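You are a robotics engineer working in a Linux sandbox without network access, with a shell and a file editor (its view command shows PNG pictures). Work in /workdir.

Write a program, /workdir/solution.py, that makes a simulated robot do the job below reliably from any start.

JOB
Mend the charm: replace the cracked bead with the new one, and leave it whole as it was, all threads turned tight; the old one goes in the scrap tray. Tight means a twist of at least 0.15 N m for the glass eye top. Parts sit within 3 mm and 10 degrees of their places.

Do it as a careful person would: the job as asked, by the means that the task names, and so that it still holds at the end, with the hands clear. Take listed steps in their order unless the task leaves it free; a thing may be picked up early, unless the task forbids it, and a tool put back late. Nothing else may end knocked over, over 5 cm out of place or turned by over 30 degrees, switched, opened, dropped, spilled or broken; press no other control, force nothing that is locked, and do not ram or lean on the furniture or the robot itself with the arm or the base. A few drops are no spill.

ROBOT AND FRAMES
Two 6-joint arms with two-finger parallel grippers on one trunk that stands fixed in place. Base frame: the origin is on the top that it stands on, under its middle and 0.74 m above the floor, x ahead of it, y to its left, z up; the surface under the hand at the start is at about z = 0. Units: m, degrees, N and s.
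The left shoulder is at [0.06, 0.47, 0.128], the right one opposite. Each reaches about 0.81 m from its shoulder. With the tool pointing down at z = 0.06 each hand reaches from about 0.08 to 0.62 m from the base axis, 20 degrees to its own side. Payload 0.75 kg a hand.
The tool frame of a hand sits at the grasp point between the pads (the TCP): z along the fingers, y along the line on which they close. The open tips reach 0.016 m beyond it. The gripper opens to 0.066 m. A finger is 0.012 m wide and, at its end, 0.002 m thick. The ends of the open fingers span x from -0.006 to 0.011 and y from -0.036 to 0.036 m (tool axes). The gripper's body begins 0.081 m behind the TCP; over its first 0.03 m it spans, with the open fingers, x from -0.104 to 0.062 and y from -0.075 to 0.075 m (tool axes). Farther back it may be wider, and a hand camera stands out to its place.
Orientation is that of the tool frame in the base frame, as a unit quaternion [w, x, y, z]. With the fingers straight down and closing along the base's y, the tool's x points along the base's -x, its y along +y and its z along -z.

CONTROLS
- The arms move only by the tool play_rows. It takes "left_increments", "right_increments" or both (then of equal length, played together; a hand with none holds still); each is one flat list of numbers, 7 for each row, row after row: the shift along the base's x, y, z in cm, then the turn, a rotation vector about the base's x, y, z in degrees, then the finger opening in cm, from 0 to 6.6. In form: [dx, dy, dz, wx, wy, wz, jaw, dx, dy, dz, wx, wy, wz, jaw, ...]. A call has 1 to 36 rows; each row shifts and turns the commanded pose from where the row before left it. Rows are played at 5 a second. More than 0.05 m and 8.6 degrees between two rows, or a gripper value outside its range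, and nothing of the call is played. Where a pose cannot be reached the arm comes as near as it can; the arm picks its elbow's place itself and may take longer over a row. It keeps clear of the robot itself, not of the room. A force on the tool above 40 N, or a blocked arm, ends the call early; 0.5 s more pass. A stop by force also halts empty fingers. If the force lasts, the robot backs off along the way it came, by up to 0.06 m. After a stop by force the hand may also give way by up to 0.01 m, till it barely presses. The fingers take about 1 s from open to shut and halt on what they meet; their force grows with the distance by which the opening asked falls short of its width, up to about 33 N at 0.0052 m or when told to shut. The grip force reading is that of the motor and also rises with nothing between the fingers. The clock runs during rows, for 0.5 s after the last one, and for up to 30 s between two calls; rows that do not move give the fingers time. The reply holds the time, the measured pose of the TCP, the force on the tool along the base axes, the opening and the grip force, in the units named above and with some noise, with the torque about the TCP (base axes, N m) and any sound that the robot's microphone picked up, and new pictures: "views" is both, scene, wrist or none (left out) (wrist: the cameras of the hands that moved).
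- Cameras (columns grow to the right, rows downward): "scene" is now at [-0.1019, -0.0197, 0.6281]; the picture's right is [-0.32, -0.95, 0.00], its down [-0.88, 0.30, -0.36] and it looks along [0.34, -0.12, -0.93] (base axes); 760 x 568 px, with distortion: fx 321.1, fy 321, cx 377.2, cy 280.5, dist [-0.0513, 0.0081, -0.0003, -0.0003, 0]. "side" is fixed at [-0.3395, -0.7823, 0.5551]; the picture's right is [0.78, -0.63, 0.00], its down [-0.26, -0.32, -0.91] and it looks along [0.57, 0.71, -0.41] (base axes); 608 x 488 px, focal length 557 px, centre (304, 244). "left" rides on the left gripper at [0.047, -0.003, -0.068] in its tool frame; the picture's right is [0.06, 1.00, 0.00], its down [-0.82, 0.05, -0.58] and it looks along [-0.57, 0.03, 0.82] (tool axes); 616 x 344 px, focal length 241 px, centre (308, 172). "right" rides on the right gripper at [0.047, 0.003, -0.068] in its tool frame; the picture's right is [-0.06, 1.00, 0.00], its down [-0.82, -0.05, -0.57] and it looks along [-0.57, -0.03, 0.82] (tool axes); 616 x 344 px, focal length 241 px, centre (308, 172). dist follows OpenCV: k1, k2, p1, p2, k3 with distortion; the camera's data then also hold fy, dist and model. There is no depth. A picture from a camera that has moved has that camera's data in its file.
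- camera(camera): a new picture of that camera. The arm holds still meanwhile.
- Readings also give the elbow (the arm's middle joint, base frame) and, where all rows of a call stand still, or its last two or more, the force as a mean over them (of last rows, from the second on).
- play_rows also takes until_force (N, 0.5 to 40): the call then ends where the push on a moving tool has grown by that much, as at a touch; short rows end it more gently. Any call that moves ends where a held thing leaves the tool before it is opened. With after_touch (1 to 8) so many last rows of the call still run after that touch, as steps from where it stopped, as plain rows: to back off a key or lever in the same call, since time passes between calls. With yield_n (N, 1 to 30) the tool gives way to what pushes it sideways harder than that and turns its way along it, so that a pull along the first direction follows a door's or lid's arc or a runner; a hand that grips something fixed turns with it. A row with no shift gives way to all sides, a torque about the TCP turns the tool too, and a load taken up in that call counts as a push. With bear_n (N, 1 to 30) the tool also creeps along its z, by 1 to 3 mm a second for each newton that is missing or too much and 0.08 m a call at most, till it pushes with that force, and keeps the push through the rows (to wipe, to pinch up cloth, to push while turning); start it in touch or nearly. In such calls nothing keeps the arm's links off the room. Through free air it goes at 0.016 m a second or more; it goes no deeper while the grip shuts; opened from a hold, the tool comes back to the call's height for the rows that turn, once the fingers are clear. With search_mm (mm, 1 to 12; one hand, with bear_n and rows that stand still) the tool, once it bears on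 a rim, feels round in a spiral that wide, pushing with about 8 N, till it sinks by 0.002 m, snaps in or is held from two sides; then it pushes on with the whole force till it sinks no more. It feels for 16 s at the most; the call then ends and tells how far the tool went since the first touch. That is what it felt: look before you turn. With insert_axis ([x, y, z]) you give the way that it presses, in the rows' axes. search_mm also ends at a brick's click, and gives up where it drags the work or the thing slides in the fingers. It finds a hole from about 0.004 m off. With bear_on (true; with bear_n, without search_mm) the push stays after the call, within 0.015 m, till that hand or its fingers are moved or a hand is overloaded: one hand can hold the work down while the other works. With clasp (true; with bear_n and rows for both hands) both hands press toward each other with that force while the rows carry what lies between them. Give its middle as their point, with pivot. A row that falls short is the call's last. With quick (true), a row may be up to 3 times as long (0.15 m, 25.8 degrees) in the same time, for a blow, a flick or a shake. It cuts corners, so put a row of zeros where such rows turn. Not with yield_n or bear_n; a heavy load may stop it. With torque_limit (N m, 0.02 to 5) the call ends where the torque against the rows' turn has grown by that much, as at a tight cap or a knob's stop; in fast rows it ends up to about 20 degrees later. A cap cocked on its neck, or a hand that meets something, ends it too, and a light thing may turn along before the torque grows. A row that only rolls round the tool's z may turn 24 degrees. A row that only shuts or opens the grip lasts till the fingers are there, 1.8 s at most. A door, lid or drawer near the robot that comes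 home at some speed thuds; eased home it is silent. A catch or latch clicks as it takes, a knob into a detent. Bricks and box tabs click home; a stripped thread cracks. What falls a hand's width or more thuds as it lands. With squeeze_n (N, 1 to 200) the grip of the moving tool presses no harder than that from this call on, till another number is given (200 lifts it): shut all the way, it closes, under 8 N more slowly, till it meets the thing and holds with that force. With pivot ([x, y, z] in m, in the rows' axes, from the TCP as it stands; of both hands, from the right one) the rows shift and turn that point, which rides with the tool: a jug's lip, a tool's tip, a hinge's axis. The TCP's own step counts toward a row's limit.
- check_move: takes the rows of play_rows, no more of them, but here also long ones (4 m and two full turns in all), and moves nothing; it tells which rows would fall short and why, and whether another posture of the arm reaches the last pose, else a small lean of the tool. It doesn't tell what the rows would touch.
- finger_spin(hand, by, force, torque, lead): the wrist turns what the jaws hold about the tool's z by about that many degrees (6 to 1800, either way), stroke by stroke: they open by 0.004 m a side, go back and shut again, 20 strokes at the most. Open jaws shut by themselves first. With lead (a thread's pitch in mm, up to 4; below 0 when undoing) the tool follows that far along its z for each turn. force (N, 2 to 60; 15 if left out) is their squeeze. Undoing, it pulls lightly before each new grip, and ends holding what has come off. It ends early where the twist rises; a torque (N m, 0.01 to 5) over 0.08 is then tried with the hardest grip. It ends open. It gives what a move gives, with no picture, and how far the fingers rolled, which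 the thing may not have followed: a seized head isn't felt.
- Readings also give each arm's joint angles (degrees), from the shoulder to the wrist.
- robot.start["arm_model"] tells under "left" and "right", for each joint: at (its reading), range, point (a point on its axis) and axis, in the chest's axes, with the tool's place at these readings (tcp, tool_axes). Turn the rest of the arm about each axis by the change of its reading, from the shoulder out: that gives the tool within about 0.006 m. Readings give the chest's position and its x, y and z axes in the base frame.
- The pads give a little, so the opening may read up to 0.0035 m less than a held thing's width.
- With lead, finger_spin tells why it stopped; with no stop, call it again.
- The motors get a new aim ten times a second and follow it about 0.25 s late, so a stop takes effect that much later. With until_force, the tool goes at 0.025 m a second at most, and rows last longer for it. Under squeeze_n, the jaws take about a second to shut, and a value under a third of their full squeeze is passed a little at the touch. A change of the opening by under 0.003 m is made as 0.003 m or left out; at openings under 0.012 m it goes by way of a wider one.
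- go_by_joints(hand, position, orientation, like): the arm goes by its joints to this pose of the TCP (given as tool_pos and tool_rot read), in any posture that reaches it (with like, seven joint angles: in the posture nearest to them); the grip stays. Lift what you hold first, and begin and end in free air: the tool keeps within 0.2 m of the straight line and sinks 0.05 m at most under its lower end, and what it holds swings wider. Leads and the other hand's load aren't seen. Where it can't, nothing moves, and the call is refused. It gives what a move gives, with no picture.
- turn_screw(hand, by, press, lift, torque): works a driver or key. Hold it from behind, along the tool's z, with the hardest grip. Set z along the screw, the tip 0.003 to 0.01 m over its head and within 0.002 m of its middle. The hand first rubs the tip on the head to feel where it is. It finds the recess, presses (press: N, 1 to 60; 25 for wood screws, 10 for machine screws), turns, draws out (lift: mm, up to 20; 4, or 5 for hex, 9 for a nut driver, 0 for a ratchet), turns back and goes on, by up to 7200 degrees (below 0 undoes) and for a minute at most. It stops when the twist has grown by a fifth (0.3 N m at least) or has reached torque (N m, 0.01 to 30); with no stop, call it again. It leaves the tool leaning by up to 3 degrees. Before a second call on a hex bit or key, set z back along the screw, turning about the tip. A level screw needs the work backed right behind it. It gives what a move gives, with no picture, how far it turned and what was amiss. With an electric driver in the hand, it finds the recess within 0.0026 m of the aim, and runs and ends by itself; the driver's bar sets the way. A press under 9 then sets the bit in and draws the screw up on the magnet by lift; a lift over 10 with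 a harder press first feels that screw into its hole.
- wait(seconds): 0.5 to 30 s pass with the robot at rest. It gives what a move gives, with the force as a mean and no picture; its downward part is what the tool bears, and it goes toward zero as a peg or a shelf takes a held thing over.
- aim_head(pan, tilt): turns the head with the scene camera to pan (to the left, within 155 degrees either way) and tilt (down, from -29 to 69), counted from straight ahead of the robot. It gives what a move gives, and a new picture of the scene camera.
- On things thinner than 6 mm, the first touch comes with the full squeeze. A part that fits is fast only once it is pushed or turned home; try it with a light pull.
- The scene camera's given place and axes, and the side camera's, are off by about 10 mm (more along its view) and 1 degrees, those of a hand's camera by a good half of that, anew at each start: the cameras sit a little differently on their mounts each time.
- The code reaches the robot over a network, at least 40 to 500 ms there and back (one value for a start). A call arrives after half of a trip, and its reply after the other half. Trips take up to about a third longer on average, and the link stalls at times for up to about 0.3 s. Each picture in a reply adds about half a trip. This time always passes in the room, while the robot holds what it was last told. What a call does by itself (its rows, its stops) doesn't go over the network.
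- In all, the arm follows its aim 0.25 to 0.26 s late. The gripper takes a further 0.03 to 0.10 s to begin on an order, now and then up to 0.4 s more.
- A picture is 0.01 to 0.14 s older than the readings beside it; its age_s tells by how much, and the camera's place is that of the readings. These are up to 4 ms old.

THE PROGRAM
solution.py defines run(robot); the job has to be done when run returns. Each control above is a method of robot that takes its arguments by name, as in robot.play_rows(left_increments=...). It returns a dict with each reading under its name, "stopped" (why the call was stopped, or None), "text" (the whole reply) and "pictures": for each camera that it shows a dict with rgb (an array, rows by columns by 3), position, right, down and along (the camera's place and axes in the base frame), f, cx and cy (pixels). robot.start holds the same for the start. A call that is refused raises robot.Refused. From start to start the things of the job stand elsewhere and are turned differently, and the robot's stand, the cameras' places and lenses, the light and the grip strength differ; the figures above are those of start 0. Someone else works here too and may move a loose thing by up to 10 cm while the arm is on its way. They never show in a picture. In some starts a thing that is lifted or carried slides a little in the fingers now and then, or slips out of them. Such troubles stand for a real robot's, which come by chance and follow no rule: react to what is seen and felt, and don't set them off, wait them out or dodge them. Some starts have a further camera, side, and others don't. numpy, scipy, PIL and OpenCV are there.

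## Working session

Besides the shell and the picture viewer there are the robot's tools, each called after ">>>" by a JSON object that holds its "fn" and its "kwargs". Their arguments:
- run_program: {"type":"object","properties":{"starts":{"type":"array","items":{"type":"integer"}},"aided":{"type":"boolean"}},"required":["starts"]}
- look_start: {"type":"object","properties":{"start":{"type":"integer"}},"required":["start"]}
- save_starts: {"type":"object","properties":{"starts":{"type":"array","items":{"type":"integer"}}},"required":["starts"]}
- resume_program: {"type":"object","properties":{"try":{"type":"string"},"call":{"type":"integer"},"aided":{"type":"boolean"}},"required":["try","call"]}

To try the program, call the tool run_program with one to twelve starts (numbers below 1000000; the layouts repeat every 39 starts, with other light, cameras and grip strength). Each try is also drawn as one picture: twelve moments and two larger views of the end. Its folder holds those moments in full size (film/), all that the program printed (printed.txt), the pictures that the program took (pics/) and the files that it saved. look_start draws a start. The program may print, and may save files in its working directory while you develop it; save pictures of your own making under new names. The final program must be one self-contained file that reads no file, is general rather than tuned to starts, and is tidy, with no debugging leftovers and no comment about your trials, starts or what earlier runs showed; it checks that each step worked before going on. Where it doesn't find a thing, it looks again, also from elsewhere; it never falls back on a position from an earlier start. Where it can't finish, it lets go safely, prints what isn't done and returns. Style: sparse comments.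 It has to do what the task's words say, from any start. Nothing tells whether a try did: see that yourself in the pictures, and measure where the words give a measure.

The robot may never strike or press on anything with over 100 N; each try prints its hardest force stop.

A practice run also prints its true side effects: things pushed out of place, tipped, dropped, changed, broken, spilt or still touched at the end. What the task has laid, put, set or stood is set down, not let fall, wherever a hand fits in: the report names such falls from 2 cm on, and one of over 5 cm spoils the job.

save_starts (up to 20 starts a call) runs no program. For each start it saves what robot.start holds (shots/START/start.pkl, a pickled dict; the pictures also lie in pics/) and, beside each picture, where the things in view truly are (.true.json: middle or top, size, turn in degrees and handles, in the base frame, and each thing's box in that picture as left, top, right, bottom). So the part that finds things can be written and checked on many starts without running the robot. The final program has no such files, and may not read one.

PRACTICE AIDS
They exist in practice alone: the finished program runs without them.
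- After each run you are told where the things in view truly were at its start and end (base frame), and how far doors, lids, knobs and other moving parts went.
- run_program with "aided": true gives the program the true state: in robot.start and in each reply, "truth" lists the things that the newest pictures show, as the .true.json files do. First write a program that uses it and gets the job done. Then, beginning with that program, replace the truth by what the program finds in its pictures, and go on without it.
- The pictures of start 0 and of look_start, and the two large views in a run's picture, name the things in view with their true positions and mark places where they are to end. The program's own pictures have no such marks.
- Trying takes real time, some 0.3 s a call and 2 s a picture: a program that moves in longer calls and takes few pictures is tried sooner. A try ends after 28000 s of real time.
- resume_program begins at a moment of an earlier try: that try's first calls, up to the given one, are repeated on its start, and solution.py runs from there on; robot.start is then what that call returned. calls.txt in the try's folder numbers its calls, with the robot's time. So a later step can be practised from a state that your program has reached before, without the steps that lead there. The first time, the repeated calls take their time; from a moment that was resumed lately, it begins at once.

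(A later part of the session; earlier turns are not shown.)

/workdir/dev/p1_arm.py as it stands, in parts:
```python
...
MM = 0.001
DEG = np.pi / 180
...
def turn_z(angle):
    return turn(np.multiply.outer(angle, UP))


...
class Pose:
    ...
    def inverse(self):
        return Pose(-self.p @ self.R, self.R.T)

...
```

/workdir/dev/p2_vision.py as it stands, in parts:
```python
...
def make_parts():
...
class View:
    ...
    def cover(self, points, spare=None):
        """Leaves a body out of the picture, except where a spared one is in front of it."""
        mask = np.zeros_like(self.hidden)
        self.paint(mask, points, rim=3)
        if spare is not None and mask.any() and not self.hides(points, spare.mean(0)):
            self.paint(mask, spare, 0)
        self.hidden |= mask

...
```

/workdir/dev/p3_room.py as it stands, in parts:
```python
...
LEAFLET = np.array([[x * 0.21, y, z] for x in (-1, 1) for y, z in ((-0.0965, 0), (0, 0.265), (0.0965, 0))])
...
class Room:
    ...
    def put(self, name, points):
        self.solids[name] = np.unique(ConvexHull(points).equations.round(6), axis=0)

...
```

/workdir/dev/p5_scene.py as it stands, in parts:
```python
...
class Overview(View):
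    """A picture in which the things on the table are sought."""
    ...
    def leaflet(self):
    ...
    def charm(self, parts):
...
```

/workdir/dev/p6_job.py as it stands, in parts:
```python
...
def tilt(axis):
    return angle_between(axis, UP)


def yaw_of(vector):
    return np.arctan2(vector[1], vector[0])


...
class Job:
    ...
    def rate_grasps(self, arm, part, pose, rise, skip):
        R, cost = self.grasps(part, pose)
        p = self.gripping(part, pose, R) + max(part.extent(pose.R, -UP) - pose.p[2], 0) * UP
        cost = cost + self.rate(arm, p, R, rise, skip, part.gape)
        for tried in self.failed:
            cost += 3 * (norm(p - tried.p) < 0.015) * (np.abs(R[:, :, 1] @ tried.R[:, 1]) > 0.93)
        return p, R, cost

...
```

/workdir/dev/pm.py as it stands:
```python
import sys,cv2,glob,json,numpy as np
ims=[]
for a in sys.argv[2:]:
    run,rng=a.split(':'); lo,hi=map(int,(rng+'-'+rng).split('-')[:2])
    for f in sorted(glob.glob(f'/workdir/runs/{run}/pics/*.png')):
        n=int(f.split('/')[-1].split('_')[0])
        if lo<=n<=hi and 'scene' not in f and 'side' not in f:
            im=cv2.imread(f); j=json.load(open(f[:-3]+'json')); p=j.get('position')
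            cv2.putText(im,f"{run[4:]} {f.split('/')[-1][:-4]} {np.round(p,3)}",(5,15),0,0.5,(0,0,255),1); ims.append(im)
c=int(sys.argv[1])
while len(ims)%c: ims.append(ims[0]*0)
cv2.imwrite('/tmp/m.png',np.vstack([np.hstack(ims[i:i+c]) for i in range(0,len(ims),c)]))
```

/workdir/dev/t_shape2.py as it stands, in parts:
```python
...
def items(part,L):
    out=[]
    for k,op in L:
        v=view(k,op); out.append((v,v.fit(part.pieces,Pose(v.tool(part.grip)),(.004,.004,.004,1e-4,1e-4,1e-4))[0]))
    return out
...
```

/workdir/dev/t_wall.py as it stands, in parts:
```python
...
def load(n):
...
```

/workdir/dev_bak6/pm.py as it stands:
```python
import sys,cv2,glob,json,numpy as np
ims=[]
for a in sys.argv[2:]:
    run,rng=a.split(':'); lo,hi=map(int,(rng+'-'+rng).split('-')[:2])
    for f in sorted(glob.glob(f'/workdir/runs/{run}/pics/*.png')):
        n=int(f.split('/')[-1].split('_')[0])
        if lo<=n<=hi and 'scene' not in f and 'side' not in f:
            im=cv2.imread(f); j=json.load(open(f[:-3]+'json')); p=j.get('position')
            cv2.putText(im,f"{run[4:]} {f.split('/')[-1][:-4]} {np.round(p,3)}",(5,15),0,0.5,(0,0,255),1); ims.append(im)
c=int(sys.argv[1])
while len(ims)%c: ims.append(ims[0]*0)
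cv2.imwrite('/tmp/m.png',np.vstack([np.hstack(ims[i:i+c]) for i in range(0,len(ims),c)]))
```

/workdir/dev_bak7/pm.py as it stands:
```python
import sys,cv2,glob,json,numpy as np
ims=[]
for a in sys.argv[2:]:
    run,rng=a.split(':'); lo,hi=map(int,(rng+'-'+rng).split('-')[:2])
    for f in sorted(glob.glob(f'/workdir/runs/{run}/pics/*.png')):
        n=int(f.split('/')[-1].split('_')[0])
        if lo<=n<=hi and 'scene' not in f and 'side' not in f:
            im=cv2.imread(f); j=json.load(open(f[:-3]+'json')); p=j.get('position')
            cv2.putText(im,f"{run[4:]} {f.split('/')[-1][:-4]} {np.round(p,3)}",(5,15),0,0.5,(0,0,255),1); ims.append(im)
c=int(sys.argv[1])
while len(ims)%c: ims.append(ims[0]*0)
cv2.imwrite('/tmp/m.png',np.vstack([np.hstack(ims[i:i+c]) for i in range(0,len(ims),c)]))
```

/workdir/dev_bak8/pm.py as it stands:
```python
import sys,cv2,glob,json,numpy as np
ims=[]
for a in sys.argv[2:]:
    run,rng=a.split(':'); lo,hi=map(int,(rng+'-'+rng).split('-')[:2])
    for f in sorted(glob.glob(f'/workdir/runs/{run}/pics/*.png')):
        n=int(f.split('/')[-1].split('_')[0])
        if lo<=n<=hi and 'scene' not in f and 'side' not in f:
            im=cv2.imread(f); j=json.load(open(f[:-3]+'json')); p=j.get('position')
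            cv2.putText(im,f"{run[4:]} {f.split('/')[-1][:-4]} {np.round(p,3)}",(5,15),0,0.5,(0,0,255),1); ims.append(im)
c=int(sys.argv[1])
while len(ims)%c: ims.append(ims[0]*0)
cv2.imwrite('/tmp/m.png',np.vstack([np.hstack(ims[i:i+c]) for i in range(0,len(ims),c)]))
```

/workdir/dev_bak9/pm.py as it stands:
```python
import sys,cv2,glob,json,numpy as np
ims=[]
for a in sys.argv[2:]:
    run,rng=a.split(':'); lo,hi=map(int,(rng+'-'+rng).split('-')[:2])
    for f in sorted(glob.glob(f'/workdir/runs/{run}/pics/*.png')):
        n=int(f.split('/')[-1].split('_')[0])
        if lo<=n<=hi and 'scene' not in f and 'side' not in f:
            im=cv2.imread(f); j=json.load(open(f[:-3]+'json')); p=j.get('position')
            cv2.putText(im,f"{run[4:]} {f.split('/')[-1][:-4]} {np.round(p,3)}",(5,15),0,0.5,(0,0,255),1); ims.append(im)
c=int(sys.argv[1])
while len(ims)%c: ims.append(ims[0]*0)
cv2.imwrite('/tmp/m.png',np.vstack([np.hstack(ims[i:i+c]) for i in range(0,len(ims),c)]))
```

>>> {"fn": "run_program", "kwargs": {"starts": [197,202,204,206,208,212,215,217,220,222,226,229]}}

```text
start 197: the program ran to its end; ended at 768 s after 534 calls; force stops 0; side effects: none; picture: runs/045_start197/film.png
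truly, at the start (base frame, m): charm foot middle [0.195, 0.015, 0.074], turned -68.0 degrees; amethyst bead middle [0.195, 0.015, 0.044], turned -68.0 degrees; brass spacer middle [0.195, 0.015, 0.065], turned -68.0 degrees; new bead middle [-0.016, -0.124, 0.015], turned -46.0 degrees; white spacer middle [0.195, 0.015, 0.106], turned -68.0 degrees; carnelian bead middle [0.195, 0.015, 0.125], turned -68.0 degrees; glass eye top middle [0.195, 0.015, 0.167], turned -68.0 degrees; cracked bead middle [0.195, 0.015, 0.085], turned -68.0 degrees; scrap tray top [0.011, 0.16, 0.004], turned -80.0 degrees; leaflet middle [0.392, 0.151, 0.133], turned -87.0 degrees; sealed bead pot middle [0.45, -0.49, 0.039], turned -90.0 degrees; sealed bead pot middle [0.47, -0.4, 0.039], turned -90.0 degrees; scrap tray middle [0.011, 0.16, 0.013], turned -80.0 degrees; sealed bead pot middle [0.46, -0.74, 0.039], turned -90.0 degrees; sealed bead pot middle [0.46, 0.5, 0.039], turned -90.0 degrees
truly, at the end (base frame, m): charm foot middle [0.196, 0.021, 0.074], turned -63.0 degrees; amethyst bead middle [0.196, 0.021, 0.044], turned -63.0 degrees; brass spacer middle [0.196, 0.021, 0.065], turned -64.0 degrees; new bead middle [0.196, 0.021, 0.085], turned 3.0 degrees; white spacer middle [0.196, 0.021, 0.106], turned -66.0 degrees; carnelian bead middle [0.196, 0.021, 0.125], turned -67.0 degrees; glass eye top middle [0.196, 0.021, 0.167], turned -66.0 degrees; cracked bead middle [0.012, 0.16, 0.019], turned -119.0 degrees; scrap tray top [0.011, 0.16, 0.004], turned -80.0 degrees; sealed bead pot middle [0.46, 0.5, 0.039], turned -90.0 degrees; sealed bead pot middle [0.45, -0.49, 0.039], turned -90.0 degrees; sealed bead pot middle [0.47, -0.4, 0.039], turned -90.0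 degrees; leaflet middle [0.392, 0.151, 0.133], turned -87.0 degrees; sealed bead pot middle [0.46, -0.74, 0.039], turned -90.0 degrees
The charm is mended, and the cracked bead lies in the scrap tray.

start 202: the program ran to its end; ended at 782 s after 529 calls; force stops 0; side effects: none; picture: runs/045_start202/film.png
truly, at the start (base frame, m): charm foot middle [0.176, -0.03, 0.074], turned -112.0 degrees; amethyst bead middle [0.176, -0.03, 0.044], turned -112.0 degrees; brass spacer middle [0.176, -0.03, 0.065], turned -112.0 degrees; new bead middle [0.022, -0.257, 0.015], turned -104.0 degrees; white spacer middle [0.176, -0.03, 0.106], turned -112.0 degrees; carnelian bead middle [0.176, -0.03, 0.125], turned -112.0 degrees; glass eye top middle [0.176, -0.03, 0.167], turned -112.0 degrees; cracked bead middle [0.176, -0.03, 0.085], turned -112.0 degrees; scrap tray top [0.142, 0.174, 0.004], turned -110.0 degrees; leaflet middle [0.397, -0.057, 0.133], turned -90.0 degrees; scrap tray middle [0.142, 0.174, 0.013], turned -110.0 degrees; bead peg board middle [-0.051, -0.163, 0.011], turned -94.0 degrees; sealed bead pot middle [0.42, -0.45, 0.039], turned -90.0 degrees; sealed bead pot middle [0.41, 0.45, 0.039], turned -90.0 degrees
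truly, at the end (base frame, m): charm foot middle [0.176, -0.032, 0.074], turned -111.0 degrees; amethyst bead middle [0.176, -0.032, 0.044], turned -112.0 degrees; brass spacer middle [0.176, -0.032, 0.065], turned -112.0 degrees; new bead middle [0.176, -0.032, 0.085], turned 167.0 degrees; white spacer middle [0.176, -0.032, 0.106], turned -113.0 degrees; carnelian bead middle [0.176, -0.032, 0.125], turned 68.0 degrees; glass eye top middle [0.176, -0.032, 0.167], turned -109.0 degrees; cracked bead middle [0.144, 0.18, 0.019], turned -83.0 degrees; scrap tray top [0.142, 0.174, 0.004], turned -110.0 degrees; sealed bead pot middle [0.41, 0.45, 0.039], turned -90.0 degrees; sealed bead pot middle [0.4, -0.54, 0.039], turned -90.0 degrees; sealed bead pot middle [0.42, -0.45, 0.039], turned -90.0 degrees; sealed bead pot middle [0.41, -0.79, 0.039], turned -90.0 degrees
The charm is mended, and the cracked bead lies in the scrap tray.

start 204: the program ran to its end; ended at 776 s after 550 calls; force stops 0; side effects: none; picture: runs/045_start204/film.png
truly, at the start (base frame, m): charm foot middle [0.117, 0.007, 0.074], turned -83.0 degrees; amethyst bead middle [0.117, 0.007, 0.044], turned -83.0 degrees; brass spacer middle [0.117, 0.007, 0.065], turned -83.0 degrees; new bead middle [0.261, -0.112, 0.015], turned 46.0 degrees; white spacer middle [0.117, 0.007, 0.106], turned -83.0 degrees; carnelian bead middle [0.117, 0.007, 0.125], turned -83.0 degrees; glass eye top middle [0.117, 0.007, 0.167], turned -83.0 degrees; cracked bead middle [0.117, 0.007, 0.085], turned -83.0 degrees; scrap tray top [0.133, 0.165, 0.004], turned -110.0 degrees; leaflet middle [0.439, -0.144, 0.133], turned -97.0 degrees; scrap tray middle [0.133,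 0.165, 0.013], turned -110.0 degrees; bead peg board middle [0.066, -0.207, 0.011], turned -125.0 degrees; sealed bead pot middle [0.51, 0.45, 0.039], turned -90.0 degrees
truly, at the end (base frame, m): charm foot middle [0.113, 0.017, 0.074], turned -88.0 degrees; amethyst bead middle [0.113, 0.018, 0.044], turned -88.0 degrees; brass spacer middle [0.113, 0.018, 0.065], turned -88.0 degrees; new bead middle [0.112, 0.018, 0.085], turned 19.0 degrees; white spacer middle [0.112, 0.018, 0.106], turned -61.0 degrees; carnelian bead middle [0.112, 0.018, 0.125], turned -106.0 degrees; glass eye top middle [0.113, 0.017, 0.167], turned -86.0 degrees; cracked bead middle [0.133, 0.164, 0.019], turned -100.0 degrees; scrap tray top [0.133, 0.165, 0.004], turned -110.0 degrees; sealed bead pot middle [0.51, 0.45, 0.039], turned -90.0 degrees; sealed bead pot middle [0.5, -0.54, 0.039], turned -90.0 degrees; sealed bead pot middle [0.52, -0.45, 0.039], turned -90.0 degrees; leaflet middle [0.439, -0.144, 0.133], turned -97.0 degrees
Trouble: the carnelian bead has slipped out of the fingers.
The charm is mended, and the cracked bead lies in the scrap tray.

start 206: the program ran to its end; ended at 802 s after 524 calls; force stops 0; side effects: none; picture: runs/045_start206/film.png
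truly, at the start (base frame, m): charm foot middle [0.191, -0.035, 0.074], turned -118.0 degrees; amethyst bead middle [0.191, -0.035, 0.044], turned -118.0 degrees; brass spacer middle [0.191, -0.035, 0.065], turned -118.0 degrees; new bead middle [0.189, -0.266, 0.027], turned -170.0 degrees; white spacer middle [0.191, -0.035, 0.106], turned -118.0 degrees; carnelian bead middle [0.191, -0.035, 0.125], turned -118.0 degrees; glass eye top middle [0.191, -0.035, 0.167], turned -118.0 degrees; cracked bead middle [0.191, -0.035, 0.085], turned -118.0 degrees; scrap tray top [0.134, 0.136, 0.004], turned -108.0 degrees; leaflet middle [0.375, 0.064, 0.133], turned -93.0 degrees; scrap tray middle [0.134, 0.136, 0.013], turned -108.0 degrees; bead peg board middle [0.144, -0.242, 0.011], turned -107.0 degrees
truly, at the end (base frame, m): charm foot middle [0.191, -0.042, 0.074], turned -122.0 degrees; amethyst bead middle [0.191, -0.042, 0.044], turned -122.0 degrees; brass spacer middle [0.191, -0.042, 0.065], turned -122.0 degrees; new bead middle [0.19, -0.042, 0.085], turned 160.0 degrees; white spacer middle [0.191, -0.042, 0.106], turned -119.0 degrees; carnelian bead middle [0.191, -0.042, 0.125], turned -122.0 degrees; glass eye top middle [0.191, -0.042, 0.167], turned -117.0 degrees; cracked bead middle [0.137, 0.141, 0.019], turned -87.0 degrees; scrap tray top [0.134, 0.136, 0.004], turned -108.0 degrees; sealed bead pot middle [0.51, 0.45, 0.039], turned -90.0 degrees; sealed bead pot middle [0.5, -0.54, 0.039], turned -90.0 degrees; sealed bead pot middle [0.52, -0.45, 0.039], turned -90.0 degrees; bead peg board middle [0.144, -0.242, 0.011], turned -107.0 degrees
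The charm is mended, and the cracked bead lies in the scrap tray.

start 208: the program ran to its end; ended at 749 s after 540 calls; force stops 0; side effects: none; picture: runs/045_start208/film.png
truly, at the start (base frame, m): charm foot middle [0.147, -0.022, 0.074], turned -65.0 degrees; amethyst bead middle [0.147, -0.022, 0.044], turned -65.0 degrees; brass spacer middle [0.147, -0.022, 0.065], turned -65.0 degrees; new bead middle [0.145, -0.184, 0.027], turned -151.0 degrees; white spacer middle [0.147, -0.022, 0.106], turned -65.0 degrees; carnelian bead middle [0.147, -0.022, 0.125], turned -65.0 degrees; glass eye top middle [0.147, -0.022, 0.167], turned -65.0 degrees; cracked bead middle [0.147, -0.022, 0.085], turned -65.0 degrees; scrap tray top [0.155, 0.198, 0.004], turned -74.0 degrees; leaflet middle [0.384, 0.015, 0.133], turned -85.0 degrees; scrap tray middle [0.155, 0.198, 0.013], turned -74.0 degrees; bead peg board middle [0.145, -0.21, 0.011], turned -83.0 degrees
truly, at the end (base frame, m): charm foot middle [0.143, -0.03, 0.074], turned -68.0 degrees; amethyst bead middle [0.143, -0.03, 0.044], turned -68.0 degrees; brass spacer middle [0.143, -0.03, 0.065], turned -68.0 degrees; new bead middle [0.143, -0.03, 0.085], turned -150.0 degrees; white spacer middle [0.142, -0.03, 0.106], turned -50.0 degrees; carnelian bead middle [0.143, -0.03, 0.125], turned -68.0 degrees; glass eye top middle [0.143, -0.03, 0.167], turned -68.0 degrees; cracked bead middle [0.159, 0.2, 0.019], turned -114.0 degrees; scrap tray top [0.155, 0.198, 0.004], turned -74.0 degrees; sealed bead pot middle [0.51, 0.45, 0.039], turned -90.0 degrees; sealed bead pot middle [0.5, -0.54, 0.039], turned -90.0 degrees; sealed bead pot middle [0.52, -0.45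, 0.039], turned -90.0 degrees; scrap tray middle [0.155, 0.198, 0.013], turned -74.0 degrees; bead peg board middle [0.145, -0.21, 0.011], turned -83.0 degrees
The charm is mended, and the cracked bead lies in the scrap tray.

start 212: the program ran to its end; ended at 747 s after 528 calls; force stops 0; side effects: none; picture: runs/045_start212/film.png
truly, at the start (base frame, m): charm foot middle [0.089, 0.187, 0.074], turned -100.0 degrees; amethyst bead middle [0.089, 0.187, 0.044], turned -100.0 degrees; brass spacer middle [0.089, 0.187, 0.065], turned -100.0 degrees; new bead middle [0.124, 0.001, 0.015], turned 77.0 degrees; white spacer middle [0.089, 0.187, 0.106], turned -100.0 degrees; carnelian bead middle [0.089, 0.187, 0.125], turned -100.0 degrees; glass eye top middle [0.089, 0.187, 0.167], turned -100.0 degrees; cracked bead middle [0.089, 0.187, 0.085], turned -100.0 degrees; scrap tray top [0.228, 0.149, 0.004], turned -76.0 degrees; leaflet middle [0.415, 0.135, 0.133], turned -93.0 degrees; sealed bead pot middle [0.5, -0.44, 0.039], turned -90.0 degrees; scrap tray middle [0.228, 0.149, 0.013], turned -76.0 degrees; sealed bead pot middle [0.52, -0.35, 0.039], turned -90.0 degrees; sealed bead pot middle [0.51, 0.55, 0.039], turned -90.0 degrees
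truly, at the end (base frame, m): charm foot middle [0.088, 0.187, 0.074], turned -99.0 degrees; amethyst bead middle [0.088, 0.187, 0.044], turned -99.0 degrees; brass spacer middle [0.088, 0.187, 0.065], turned -99.0 degrees; new bead middle [0.087, 0.187, 0.085], turned 39.0 degrees; white spacer middle [0.088, 0.187, 0.106], turned -98.0 degrees; carnelian bead middle [0.088, 0.187, 0.125], turned -49.0 degrees; glass eye top middle [0.088, 0.187, 0.167], turned -97.0 degrees; cracked bead middle [0.228, 0.153, 0.019], turned -27.0 degrees; scrap tray top [0.228, 0.149, 0.004], turned -76.0 degrees; sealed bead pot middle [0.5, -0.44, 0.039], turned -90.0 degrees; sealed bead pot middle [0.51, 0.55, 0.039], turned -90.0 degrees; sealed bead pot middle [0.52, -0.35, 0.039], turned -90.0 degrees; sealed bead pot middle [0.51, -0.69, 0.039], turned -90.0 degrees; leaflet middle [0.415, 0.135, 0.133], turned -93.0 degrees
Trouble: the carnelian bead has moved.
The charm is mended, and the cracked bead lies in the scrap tray.

start 215: the program ran to its end; ended at 931 s after 659 calls; force stops 0; side effects: none; picture: runs/045_start215/film.png
truly, at the start (base frame, m): charm foot middle [0.147, -0.025, 0.074], turned -29.0 degrees; amethyst bead middle [0.147, -0.025, 0.044], turned -29.0 degrees; brass spacer middle [0.147, -0.025, 0.065], turned -29.0 degrees; new bead middle [0.196, -0.112, 0.016], turned -36.0 degrees; white spacer middle [0.147, -0.025, 0.106], turned -29.0 degrees; carnelian bead middle [0.147, -0.025, 0.125], turned -29.0 degrees; glass eye top middle [0.147, -0.025, 0.167], turned -29.0 degrees; cracked bead middle [0.147, -0.025, 0.085], turned -29.0 degrees; scrap tray top [0.136, 0.131, 0.004], turned -70.0 degrees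; leaflet middle [0.427, 0.104, 0.133], turned -79.0 degrees; scrap tray middle [0.136, 0.131, 0.013], turned -70.0 degrees; bead peg board middle [0.163, -0.243, 0.011], turned -88.0 degrees
truly, at the end (base frame, m): charm foot middle [0.145, -0.024, 0.074], turned -28.0 degrees; amethyst bead middle [0.145, -0.024, 0.043], turned -28.0 degrees; brass spacer middle [0.145, -0.024, 0.065], turned -29.0 degrees; new bead middle [0.145, -0.024, 0.085], turned 4.0 degrees; white spacer middle [0.145, -0.024, 0.106], turned -33.0 degrees; carnelian bead middle [0.145, -0.024, 0.125], turned -29.0 degrees; glass eye top middle [0.145, -0.024, 0.167], turned -29.0 degrees; cracked bead middle [0.139, 0.136, 0.019], turned -77.0 degrees; scrap tray top [0.136, 0.131, 0.004], turned -70.0 degrees; sealed bead pot middle [0.51, 0.45, 0.039], turned -90.0 degrees; sealed bead pot middle [0.5, -0.54, 0.039], turned -90.0 degrees; sealed bead pot middle [0.52, -0.45, 0.039], turned -90.0 degrees; bead peg board middle [0.163, -0.243, 0.011], turned -88.0 degrees
Trouble: the new bead has slipped out of the fingers.
The charm is mended, and the cracked bead lies in the scrap tray.

start 217: the program ran to its end; ended at 761 s after 521 calls; force stops 0; side effects: none; picture: runs/045_start217/film.png
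truly, at the start (base frame, m): charm foot middle [0.171, 0.017, 0.074], turned -48.0 degrees; amethyst bead middle [0.171, 0.017, 0.044], turned -48.0 degrees; brass spacer middle [0.171, 0.017, 0.065], turned -48.0 degrees; new bead middle [-0.037, -0.112, 0.015], turned -24.0 degrees; white spacer middle [0.171, 0.017, 0.106], turned -48.0 degrees; carnelian bead middle [0.171, 0.017, 0.125], turned -48.0 degrees; glass eye top middle [0.171, 0.017, 0.167], turned -48.0 degrees; cracked bead middle [0.171, 0.017, 0.085], turned -48.0 degrees; scrap tray top [0.242, 0.19, 0.004], turned -84.0 degrees; leaflet middle [0.467, -0.1, 0.133], turned -95.0 degrees; scrap tray middle [0.242, 0.19, 0.013], turned -84.0 degrees; bead peg board middle [0.065, -0.195, 0.011], turned -79.0 degrees; sealed bead pot middle [0.51, 0.45, 0.039], turned -90.0 degrees
truly, at the end (base frame, m): charm foot middle [0.17, 0.022, 0.074], turned -47.0 degrees; amethyst bead middle [0.17, 0.022, 0.044], turned -47.0 degrees; brass spacer middle [0.17, 0.022, 0.065], turned -47.0 degrees; new bead middle [0.17, 0.022, 0.085], turned 20.0 degrees; white spacer middle [0.17, 0.022, 0.106], turned -52.0 degrees; carnelian bead middle [0.169, 0.022, 0.125], turned -41.0 degrees; glass eye top middle [0.17, 0.022, 0.167], turned -47.0 degrees; cracked bead middle [0.24, 0.189, 0.019], turned 6.0 degrees; scrap tray top [0.242, 0.19, 0.004], turned -84.0 degrees; sealed bead pot middle [0.51, 0.45, 0.039], turned -90.0 degrees; sealed bead pot middle [0.5, -0.54, 0.039], turned -90.0 degrees; sealed bead pot middle [0.52, -0.45, 0.039], turned -90.0 degrees; scrap tray middle [0.242, 0.19, 0.013], turned -84.0 degrees
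The charm is mended, and the cracked bead lies in the scrap tray.

start 220: the program ran to its end; ended at 784 s after 561 calls; force stops 0; side effects: none; picture: runs/045_start220/film.png
truly, at the start (base frame, m): charm foot middle [0.142, -0.022, 0.074], turned -126.0 degrees; amethyst bead middle [0.142, -0.022, 0.044], turned -126.0 degrees; brass spacer middle [0.142, -0.022, 0.065], turned -126.0 degrees; new bead middle [0.04, -0.095, 0.016], turned 140.0 degrees; white spacer middle [0.142, -0.022, 0.106], turned -126.0 degrees; carnelian bead middle [0.142, -0.022, 0.125], turned -126.0 degrees; glass eye top middle [0.142, -0.022, 0.167], turned -126.0 degrees; cracked bead middle [0.142, -0.022, 0.085], turned -126.0 degrees; scrap tray top [0.153, 0.203, 0.004], turned -125.0 degrees; leaflet middle [0.442, 0.084, 0.133], turned -95.0 degrees; scrap tray middle [0.153, 0.203, 0.013], turned -125.0 degrees; bead peg board middle [0.114, -0.213, 0.011], turned -63.0 degrees
truly, at the end (base frame, m): charm foot middle [0.143, -0.032, 0.074], turned -126.0 degrees; amethyst bead middle [0.143, -0.032, 0.044], turned -126.0 degrees; brass spacer middle [0.143, -0.032, 0.065], turned -127.0 degrees; new bead middle [0.143, -0.032, 0.085], turned 98.0 degrees; white spacer middle [0.142, -0.031, 0.106], turned -127.0 degrees; carnelian bead middle [0.142, -0.031, 0.125], turned -146.0 degrees; glass eye top middle [0.143, -0.032, 0.167], turned -128.0 degrees; cracked bead middle [0.154, 0.208, 0.019], turned -113.0 degrees; scrap tray top [0.153, 0.203, 0.004], turned -125.0 degrees; sealed bead pot middle [0.51, 0.45, 0.039], turned -90.0 degrees; sealed bead pot middle [0.5, -0.54, 0.039], turned -90.0 degrees; sealed bead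 pot middle [0.52, -0.45, 0.039], turned -90.0 degrees; scrap tray middle [0.153, 0.203, 0.013], turned -125.0 degrees; bead peg board middle [0.114, -0.213, 0.011], turned -63.0 degrees
The charm is mended, and the cracked bead lies in the scrap tray.

start 222: the program ran to its end; ended at 731 s after 544 calls; force stops 0; side effects: none; picture: runs/045_start222/film.png
truly, at the start (base frame, m): charm foot middle [0.274, 0.018, 0.074], turned -87.0 degrees; amethyst bead middle [0.274, 0.018, 0.044], turned -87.0 degrees; brass spacer middle [0.274, 0.018, 0.065], turned -87.0 degrees; new bead middle [0.192, -0.097, 0.015], turned -66.0 degrees; white spacer middle [0.274, 0.018, 0.106], turned -87.0 degrees; carnelian bead middle [0.274, 0.018, 0.125], turned -87.0 degrees; glass eye top middle [0.274, 0.018, 0.167], turned -87.0 degrees; cracked bead middle [0.274, 0.018, 0.085], turned -87.0 degrees; scrap tray top [0.136, 0.061, 0.004], turned -95.0 degrees; leaflet middle [0.459, -0.005, 0.133], turned -83.0 degrees; scrap tray middle [0.136, 0.061, 0.013], turned -95.0 degrees; bead peg board middle [0.129, -0.253, 0.011], turned -51.0 degrees
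truly, at the end (base frame, m): charm foot middle [0.27, 0.022, 0.074], turned -81.0 degrees; amethyst bead middle [0.27, 0.023, 0.043], turned -81.0 degrees; brass spacer middle [0.27, 0.023, 0.065], turned -81.0 degrees; new bead middle [0.27, 0.022, 0.085], turned -80.0 degrees; white spacer middle [0.27, 0.022, 0.106], turned -66.0 degrees; carnelian bead middle [0.27, 0.022, 0.125], turned -77.0 degrees; glass eye top middle [0.27, 0.022, 0.167], turned -86.0 degrees; cracked bead middle [0.139, 0.064, 0.019], turned 8.0 degrees; scrap tray top [0.136, 0.061, 0.004], turned -95.0 degrees; sealed bead pot middle [0.51, 0.45, 0.039], turned -90.0 degrees; sealed bead pot middle [0.5, -0.54, 0.039], turned -90.0 degrees; sealed bead pot middle [0.52, -0.45, 0.039], turned -90.0 degrees; bead peg board middle [0.129, -0.253, 0.011], turned -51.0 degrees
The charm is mended, and the cracked bead lies in the scrap tray.

start 226: the program ran to its end; ended at 763 s after 535 calls; force stops 0; side effects: none; picture: runs/045_start226/film.png
truly, at the start (base frame, m): charm foot middle [0.136, -0.029, 0.074], turned 129.0 degrees; amethyst bead middle [0.136, -0.029, 0.044], turned 129.0 degrees; brass spacer middle [0.136, -0.029, 0.065], turned 129.0 degrees; new bead middle [-0.014, 0.13, 0.015], turned 53.0 degrees; white spacer middle [0.136, -0.029, 0.106], turned 129.0 degrees; carnelian bead middle [0.136, -0.029, 0.125], turned 129.0 degrees; glass eye top middle [0.136, -0.029, 0.167], turned 129.0 degrees; cracked bead middle [0.136, -0.029, 0.085], turned 129.0 degrees; scrap tray top [0.006, -0.208, 0.004], turned 129.0 degrees
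truly, at the end (base frame, m): charm foot middle [0.132, -0.034, 0.074], turned 124.0 degrees; amethyst bead middle [0.132, -0.034, 0.044], turned 124.0 degrees; brass spacer middle [0.132, -0.034, 0.065], turned 124.0 degrees; new bead middle [0.132, -0.033, 0.085], turned 149.0 degrees; white spacer middle [0.132, -0.033, 0.106], turned 116.0 degrees; carnelian bead middle [0.132, -0.033, 0.125], turned 128.0 degrees; glass eye top middle [0.132, -0.034, 0.167], turned 122.0 degrees; cracked bead middle [0.009, -0.212, 0.019], turned 103.0 degrees; scrap tray top [0.006, -0.208, 0.004], turned 129.0 degrees
Trouble: the carnelian bead is not to be seen on the rod.
The charm is mended, and the cracked bead lies in the scrap tray.

start 229: the program ran to its end; ended at 1135 s after 671 calls; force stops 0; side effects: none; picture: runs/045_start229/film.png
truly, at the start (base frame, m): charm foot middle [0.17, 0.002, 0.074], turned -107.0 degrees; amethyst bead middle [0.17, 0.002, 0.044], turned -107.0 degrees; brass spacer middle [0.17, 0.002, 0.065], turned -107.0 degrees; new bead middle [0.346, -0.277, 0.016], turned 143.0 degrees; white spacer middle [0.17, 0.002, 0.106], turned -107.0 degrees; carnelian bead middle [0.17, 0.002, 0.125], turned -107.0 degrees; glass eye top middle [0.17, 0.002, 0.167], turned -107.0 degrees; cracked bead middle [0.17, 0.002, 0.085], turned -107.0 degrees; scrap tray top [0.138, 0.155, 0.004], turned -102.0 degrees; leaflet middle [0.422, -0.047, 0.133], turned -97.0 degrees; scrap tray middle [0.138, 0.155, 0.013], turned -102.0 degrees; bead peg board middle [0.149, -0.249, 0.011], turned -64.0 degrees; sealed bead pot middle [0.51, 0.45, 0.039], turned -90.0 degrees
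truly, at the end (base frame, m): charm foot middle [0.166, 0.011, 0.074], turned -109.0 degrees; amethyst bead middle [0.166, 0.011, 0.044], turned -109.0 degrees; brass spacer middle [0.166, 0.011, 0.065], turned -109.0 degrees; new bead middle [0.166, 0.01, 0.085], turned -92.0 degrees; white spacer middle [0.167, 0.01, 0.106], turned 100.0 degrees; carnelian bead middle [0.167, 0.011, 0.125], turned -60.0 degrees; glass eye top middle [0.166, 0.011, 0.167], turned -111.0 degrees; cracked bead middle [0.136, 0.158, 0.019], turned -64.0 degrees; scrap tray top [0.138, 0.155, 0.004], turned -102.0 degrees; sealed bead pot middle [0.51, 0.45, 0.039], turned -90.0 degrees; sealed bead pot middle [0.5, -0.54, 0.039], turned -90.0 degrees; sealed bead pot middle [0.52, -0.45, 0.039], turned -90.0 degrees; bead peg board middle [0.149, -0.249, 0.011], turned -64.0 degrees
Trouble: the new bead can't be gripped where it is.
Trouble: the new bead can't be gripped where it is.
Trouble: the new bead has slipped out of the fingers.
Trouble: the carnelian bead has moved.
The charm is mended, and the cracked bead lies in the scrap tray.
```

View /workdir/runs/045_start229/film.png

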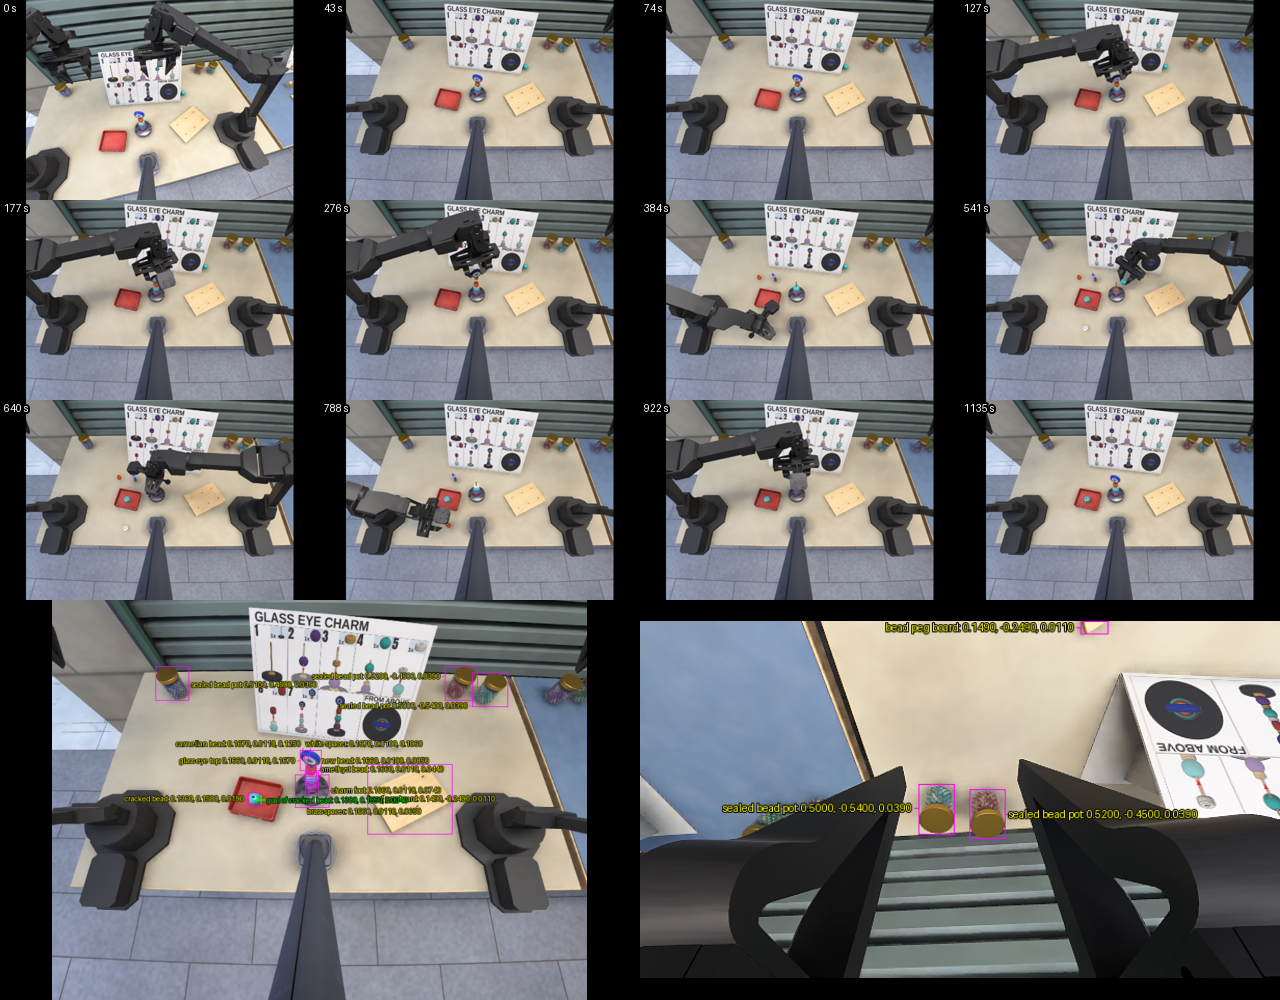

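```bash
cd /workdir; ls runs/045_start229/pics | grep right.png | tr '\n' ' '; echo; ls runs/045_start226/pics | grep "png" | tail -42 | tr '\n' ' '; echo;  awk '{print $4}' runs/045_start229/calls.txt | uniq -c | awk '$2=="check_move" && $1>2'
```

```text
000_right.png 028_right.png 030_right.png 033_right.png 036_right.png 038_right.png 045_right.png 294_right.png 296_right.png 299_right.png 303_right.png 306_right.png 309_right.png 312_right.png 315_right.png 320_right.png 334_right.png 336_right.png 341_right.png 344_right.png 348_right.png 354_right.png 367_right.png 371_right.png 373_right.png 377_right.png 379_right.png 384_right.png 389_right.png 391_right.png 393_right.png 395_right.png 419_right.png 
335_left.png 340_right.png 343_right.png 345_right.png 351_right.png 354_right.png 356_right.png 358_right.png 360_right.png 381_right.png 385_right.png 388_right.png 390_right.png 396_right.png 399_right.png 401_right.png 403_right.png 426_right.png 429_right.png 432_right.png 435_right.png 437_right.png 442_right.png 446_right.png 448_right.png 450_right.png 452_right.png 465_right.png 475_right.png 484_right.png 493_right.png 502_right.png 511_right.png 520_right.png 530_right.png 538_right.png 548_right.png 557_right.png 567_right.png 574_right.png 582_right.png 585_right.png 
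```

```bash
cd /workdir; cat > dev/t_leaf.py <<'E'
import sys,types,pickle,json,cv2,glob; sys.path.insert(0,'/workdir')
import importlib; m=importlib.import_module(sys.argv[1]); globals().update({k:v for k,v in m.__dict__.items() if not k.startswith('__')})
np.set_printoptions(suppress=True,precision=1,linewidth=200)
def pic(f):
    j=json.load(open(f[:-3]+'json')); j['rgb']=cv2.imread(f)[:,:,::-1]; return j
true=Pose([0.422,-0.047,0],turn_z(-97*DEG))
for run in ('045_start229','023_start73','017_start34'):
    f=sorted(glob.glob(f'/workdir/runs/{run}/pics/*scene.png'))[1]
    v=Overview(pic(f)); parts=make_parts()
    lf,_=v.leaflet(); v.cover(lf(LEAFLET)); c,_=v.charm(parts[:1]+parts[2:])
    err=(np.array([0.17,0.002,0])-c.p)
    print(run,'leaflet est in true frame',true.inverse()(lf.p+err)/MM,'yaw %.1f'%(yaw_of(lf.R[:,0])/DEG),'corr',err/MM)
start=pickle.load(open('/workdir/shots/34/start.pkl','rb'))
job=Job(types.SimpleNamespace(start=start)); job.charm=Pose([0.17,0.002,0]); arm=job.arms[1]
job.new.pose=Pose([0.346,-0.277,0.016])
for e in (0,5,10,15,20,25):
    job.room.put('leaflet',true(LEAFLET+[e*MM,0,0]))
    p,R,c=job.rate_grasps(arm,job.new,job.new.pose,0.05,('new bead',))
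    print(e,np.isfinite(c).sum(),'%.1f'%c.min(),'lean %.0f'%(tilt(-R[np.argmin(c)][:,2])/DEG))
E
python3 dev/t_leaf.py solution_045; python3 dev/pm.py 3 045_start229:294-299 045_start229:315-334 
```

```text
045_start229 leaflet est in true frame [5.2 6.8 0. ] yaw -96.7 corr [-1.3 -6.1  0. ]Traceback (most recent call last):
  File "/workdir/dev/t_leaf.py", line 8, in <module>
    f=sorted(glob.glob(f'/workdir/runs/{run}/pics/*scene.png'))[1]
      ~~~~~~~~~~~~~~~~~~~~~~~~~~~~~~~~~~~~~~~~~~~~~~~~~~~~~~~~~^^^
IndexError: list index out of range
```

View /tmp/m.png

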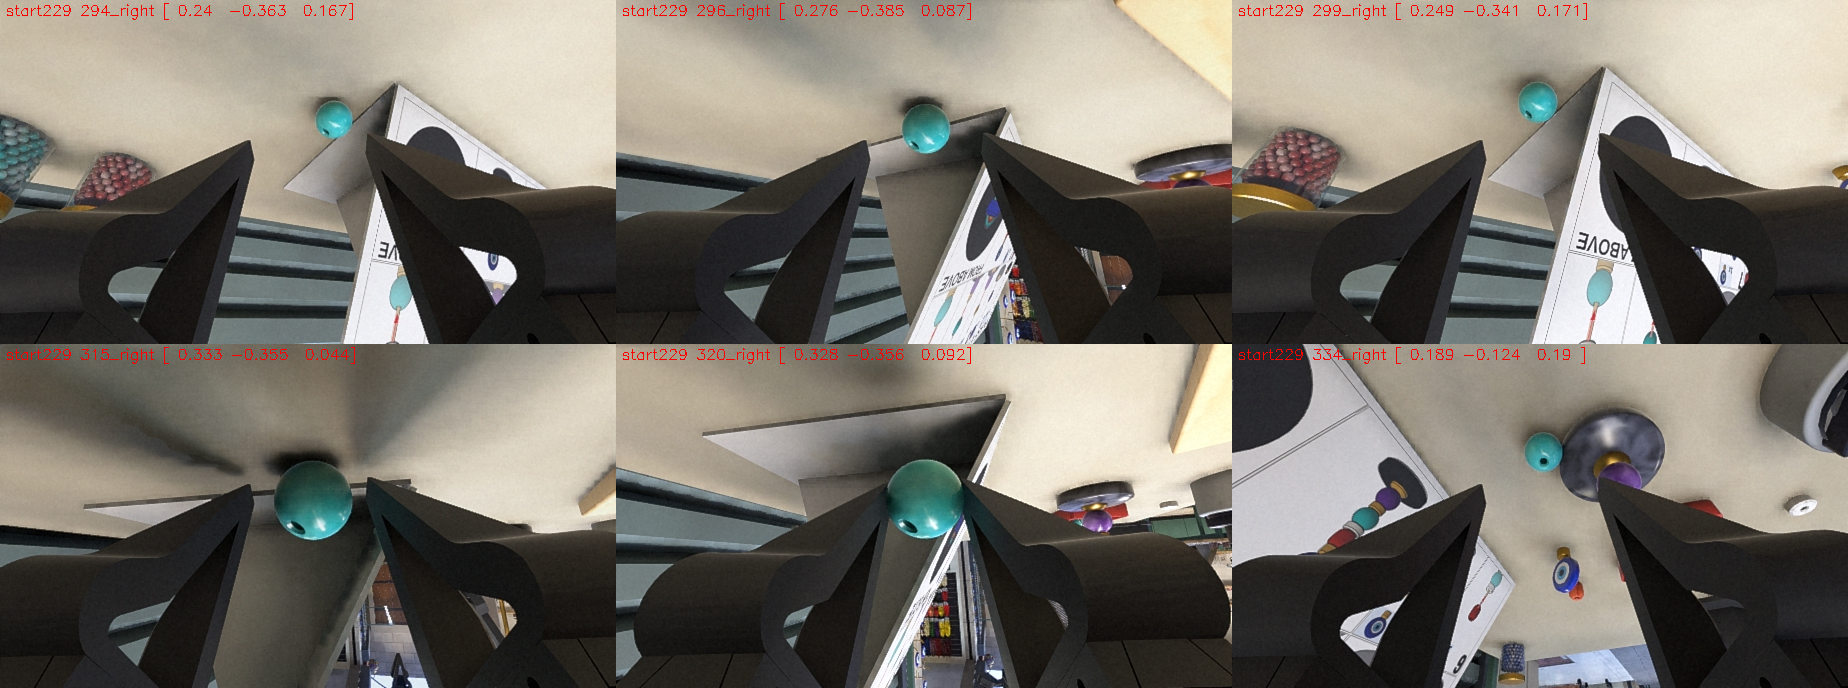

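```bash
cd /workdir && cmp solution.py solution_045.py && echo same && wc solution.py && grep -nE "open\(|truth|DEBUG|pickle|json|imwrite|\.save\(|import " solution.py; grep -n "#" solution.py | head -100
```

```text
same
 1956 11127 93458 solution.py
2:import cv2
3:import numpy as np
4:from scipy.optimize import least_squares
5:from scipy.sparse.csgraph import dijkstra
6:from scipy.spatial import ConvexHull
7:from scipy.spatial.transform import Rotation
19:# ---------------------------------------------------------------- geometry
87:# ---------------------------------------------------------------- arms
356:# ---------------------------------------------------------------- shapes
382:# Convex pieces of a finger at y > 0, with the jaws shut.
394:# The spacer's wall has the table's shade, so its caps and its bore are looked for too.
415:        # A bead that has slipped is taken up and set down again, wherever it has landed; so many tries are left.
448:# ---------------------------------------------------------------- pictures
772:# ---------------------------------------------------------------- the room
791:# Balls (x, y, z, radius) that fill a finger and mark its edges, and that fill the rest of the hand.
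884:# ---------------------------------------------------------------- calibration
942:# ---------------------------------------------------------------- finding the large things
1031:# ---------------------------------------------------------------- the job
1035:# How far past whole turns the top goes till it is tight.
1037:# The twist (N m) at which the top counts as seated, and the turn that is added then.
1039:# With this push the foot does not turn along on the table.
1043:# The cost of laying a part down again without righting it.
1049:# Where the charm's middle is in the tool's frame (mm), the hand's roll and its least lean (degrees).
1084:    # ---- moving
1144:    # ---- looking
1357:    # ---- gripping and setting down
1616:    # ---- the rod
1720:    # ---- the top
1849:    # ---- the order of work
```

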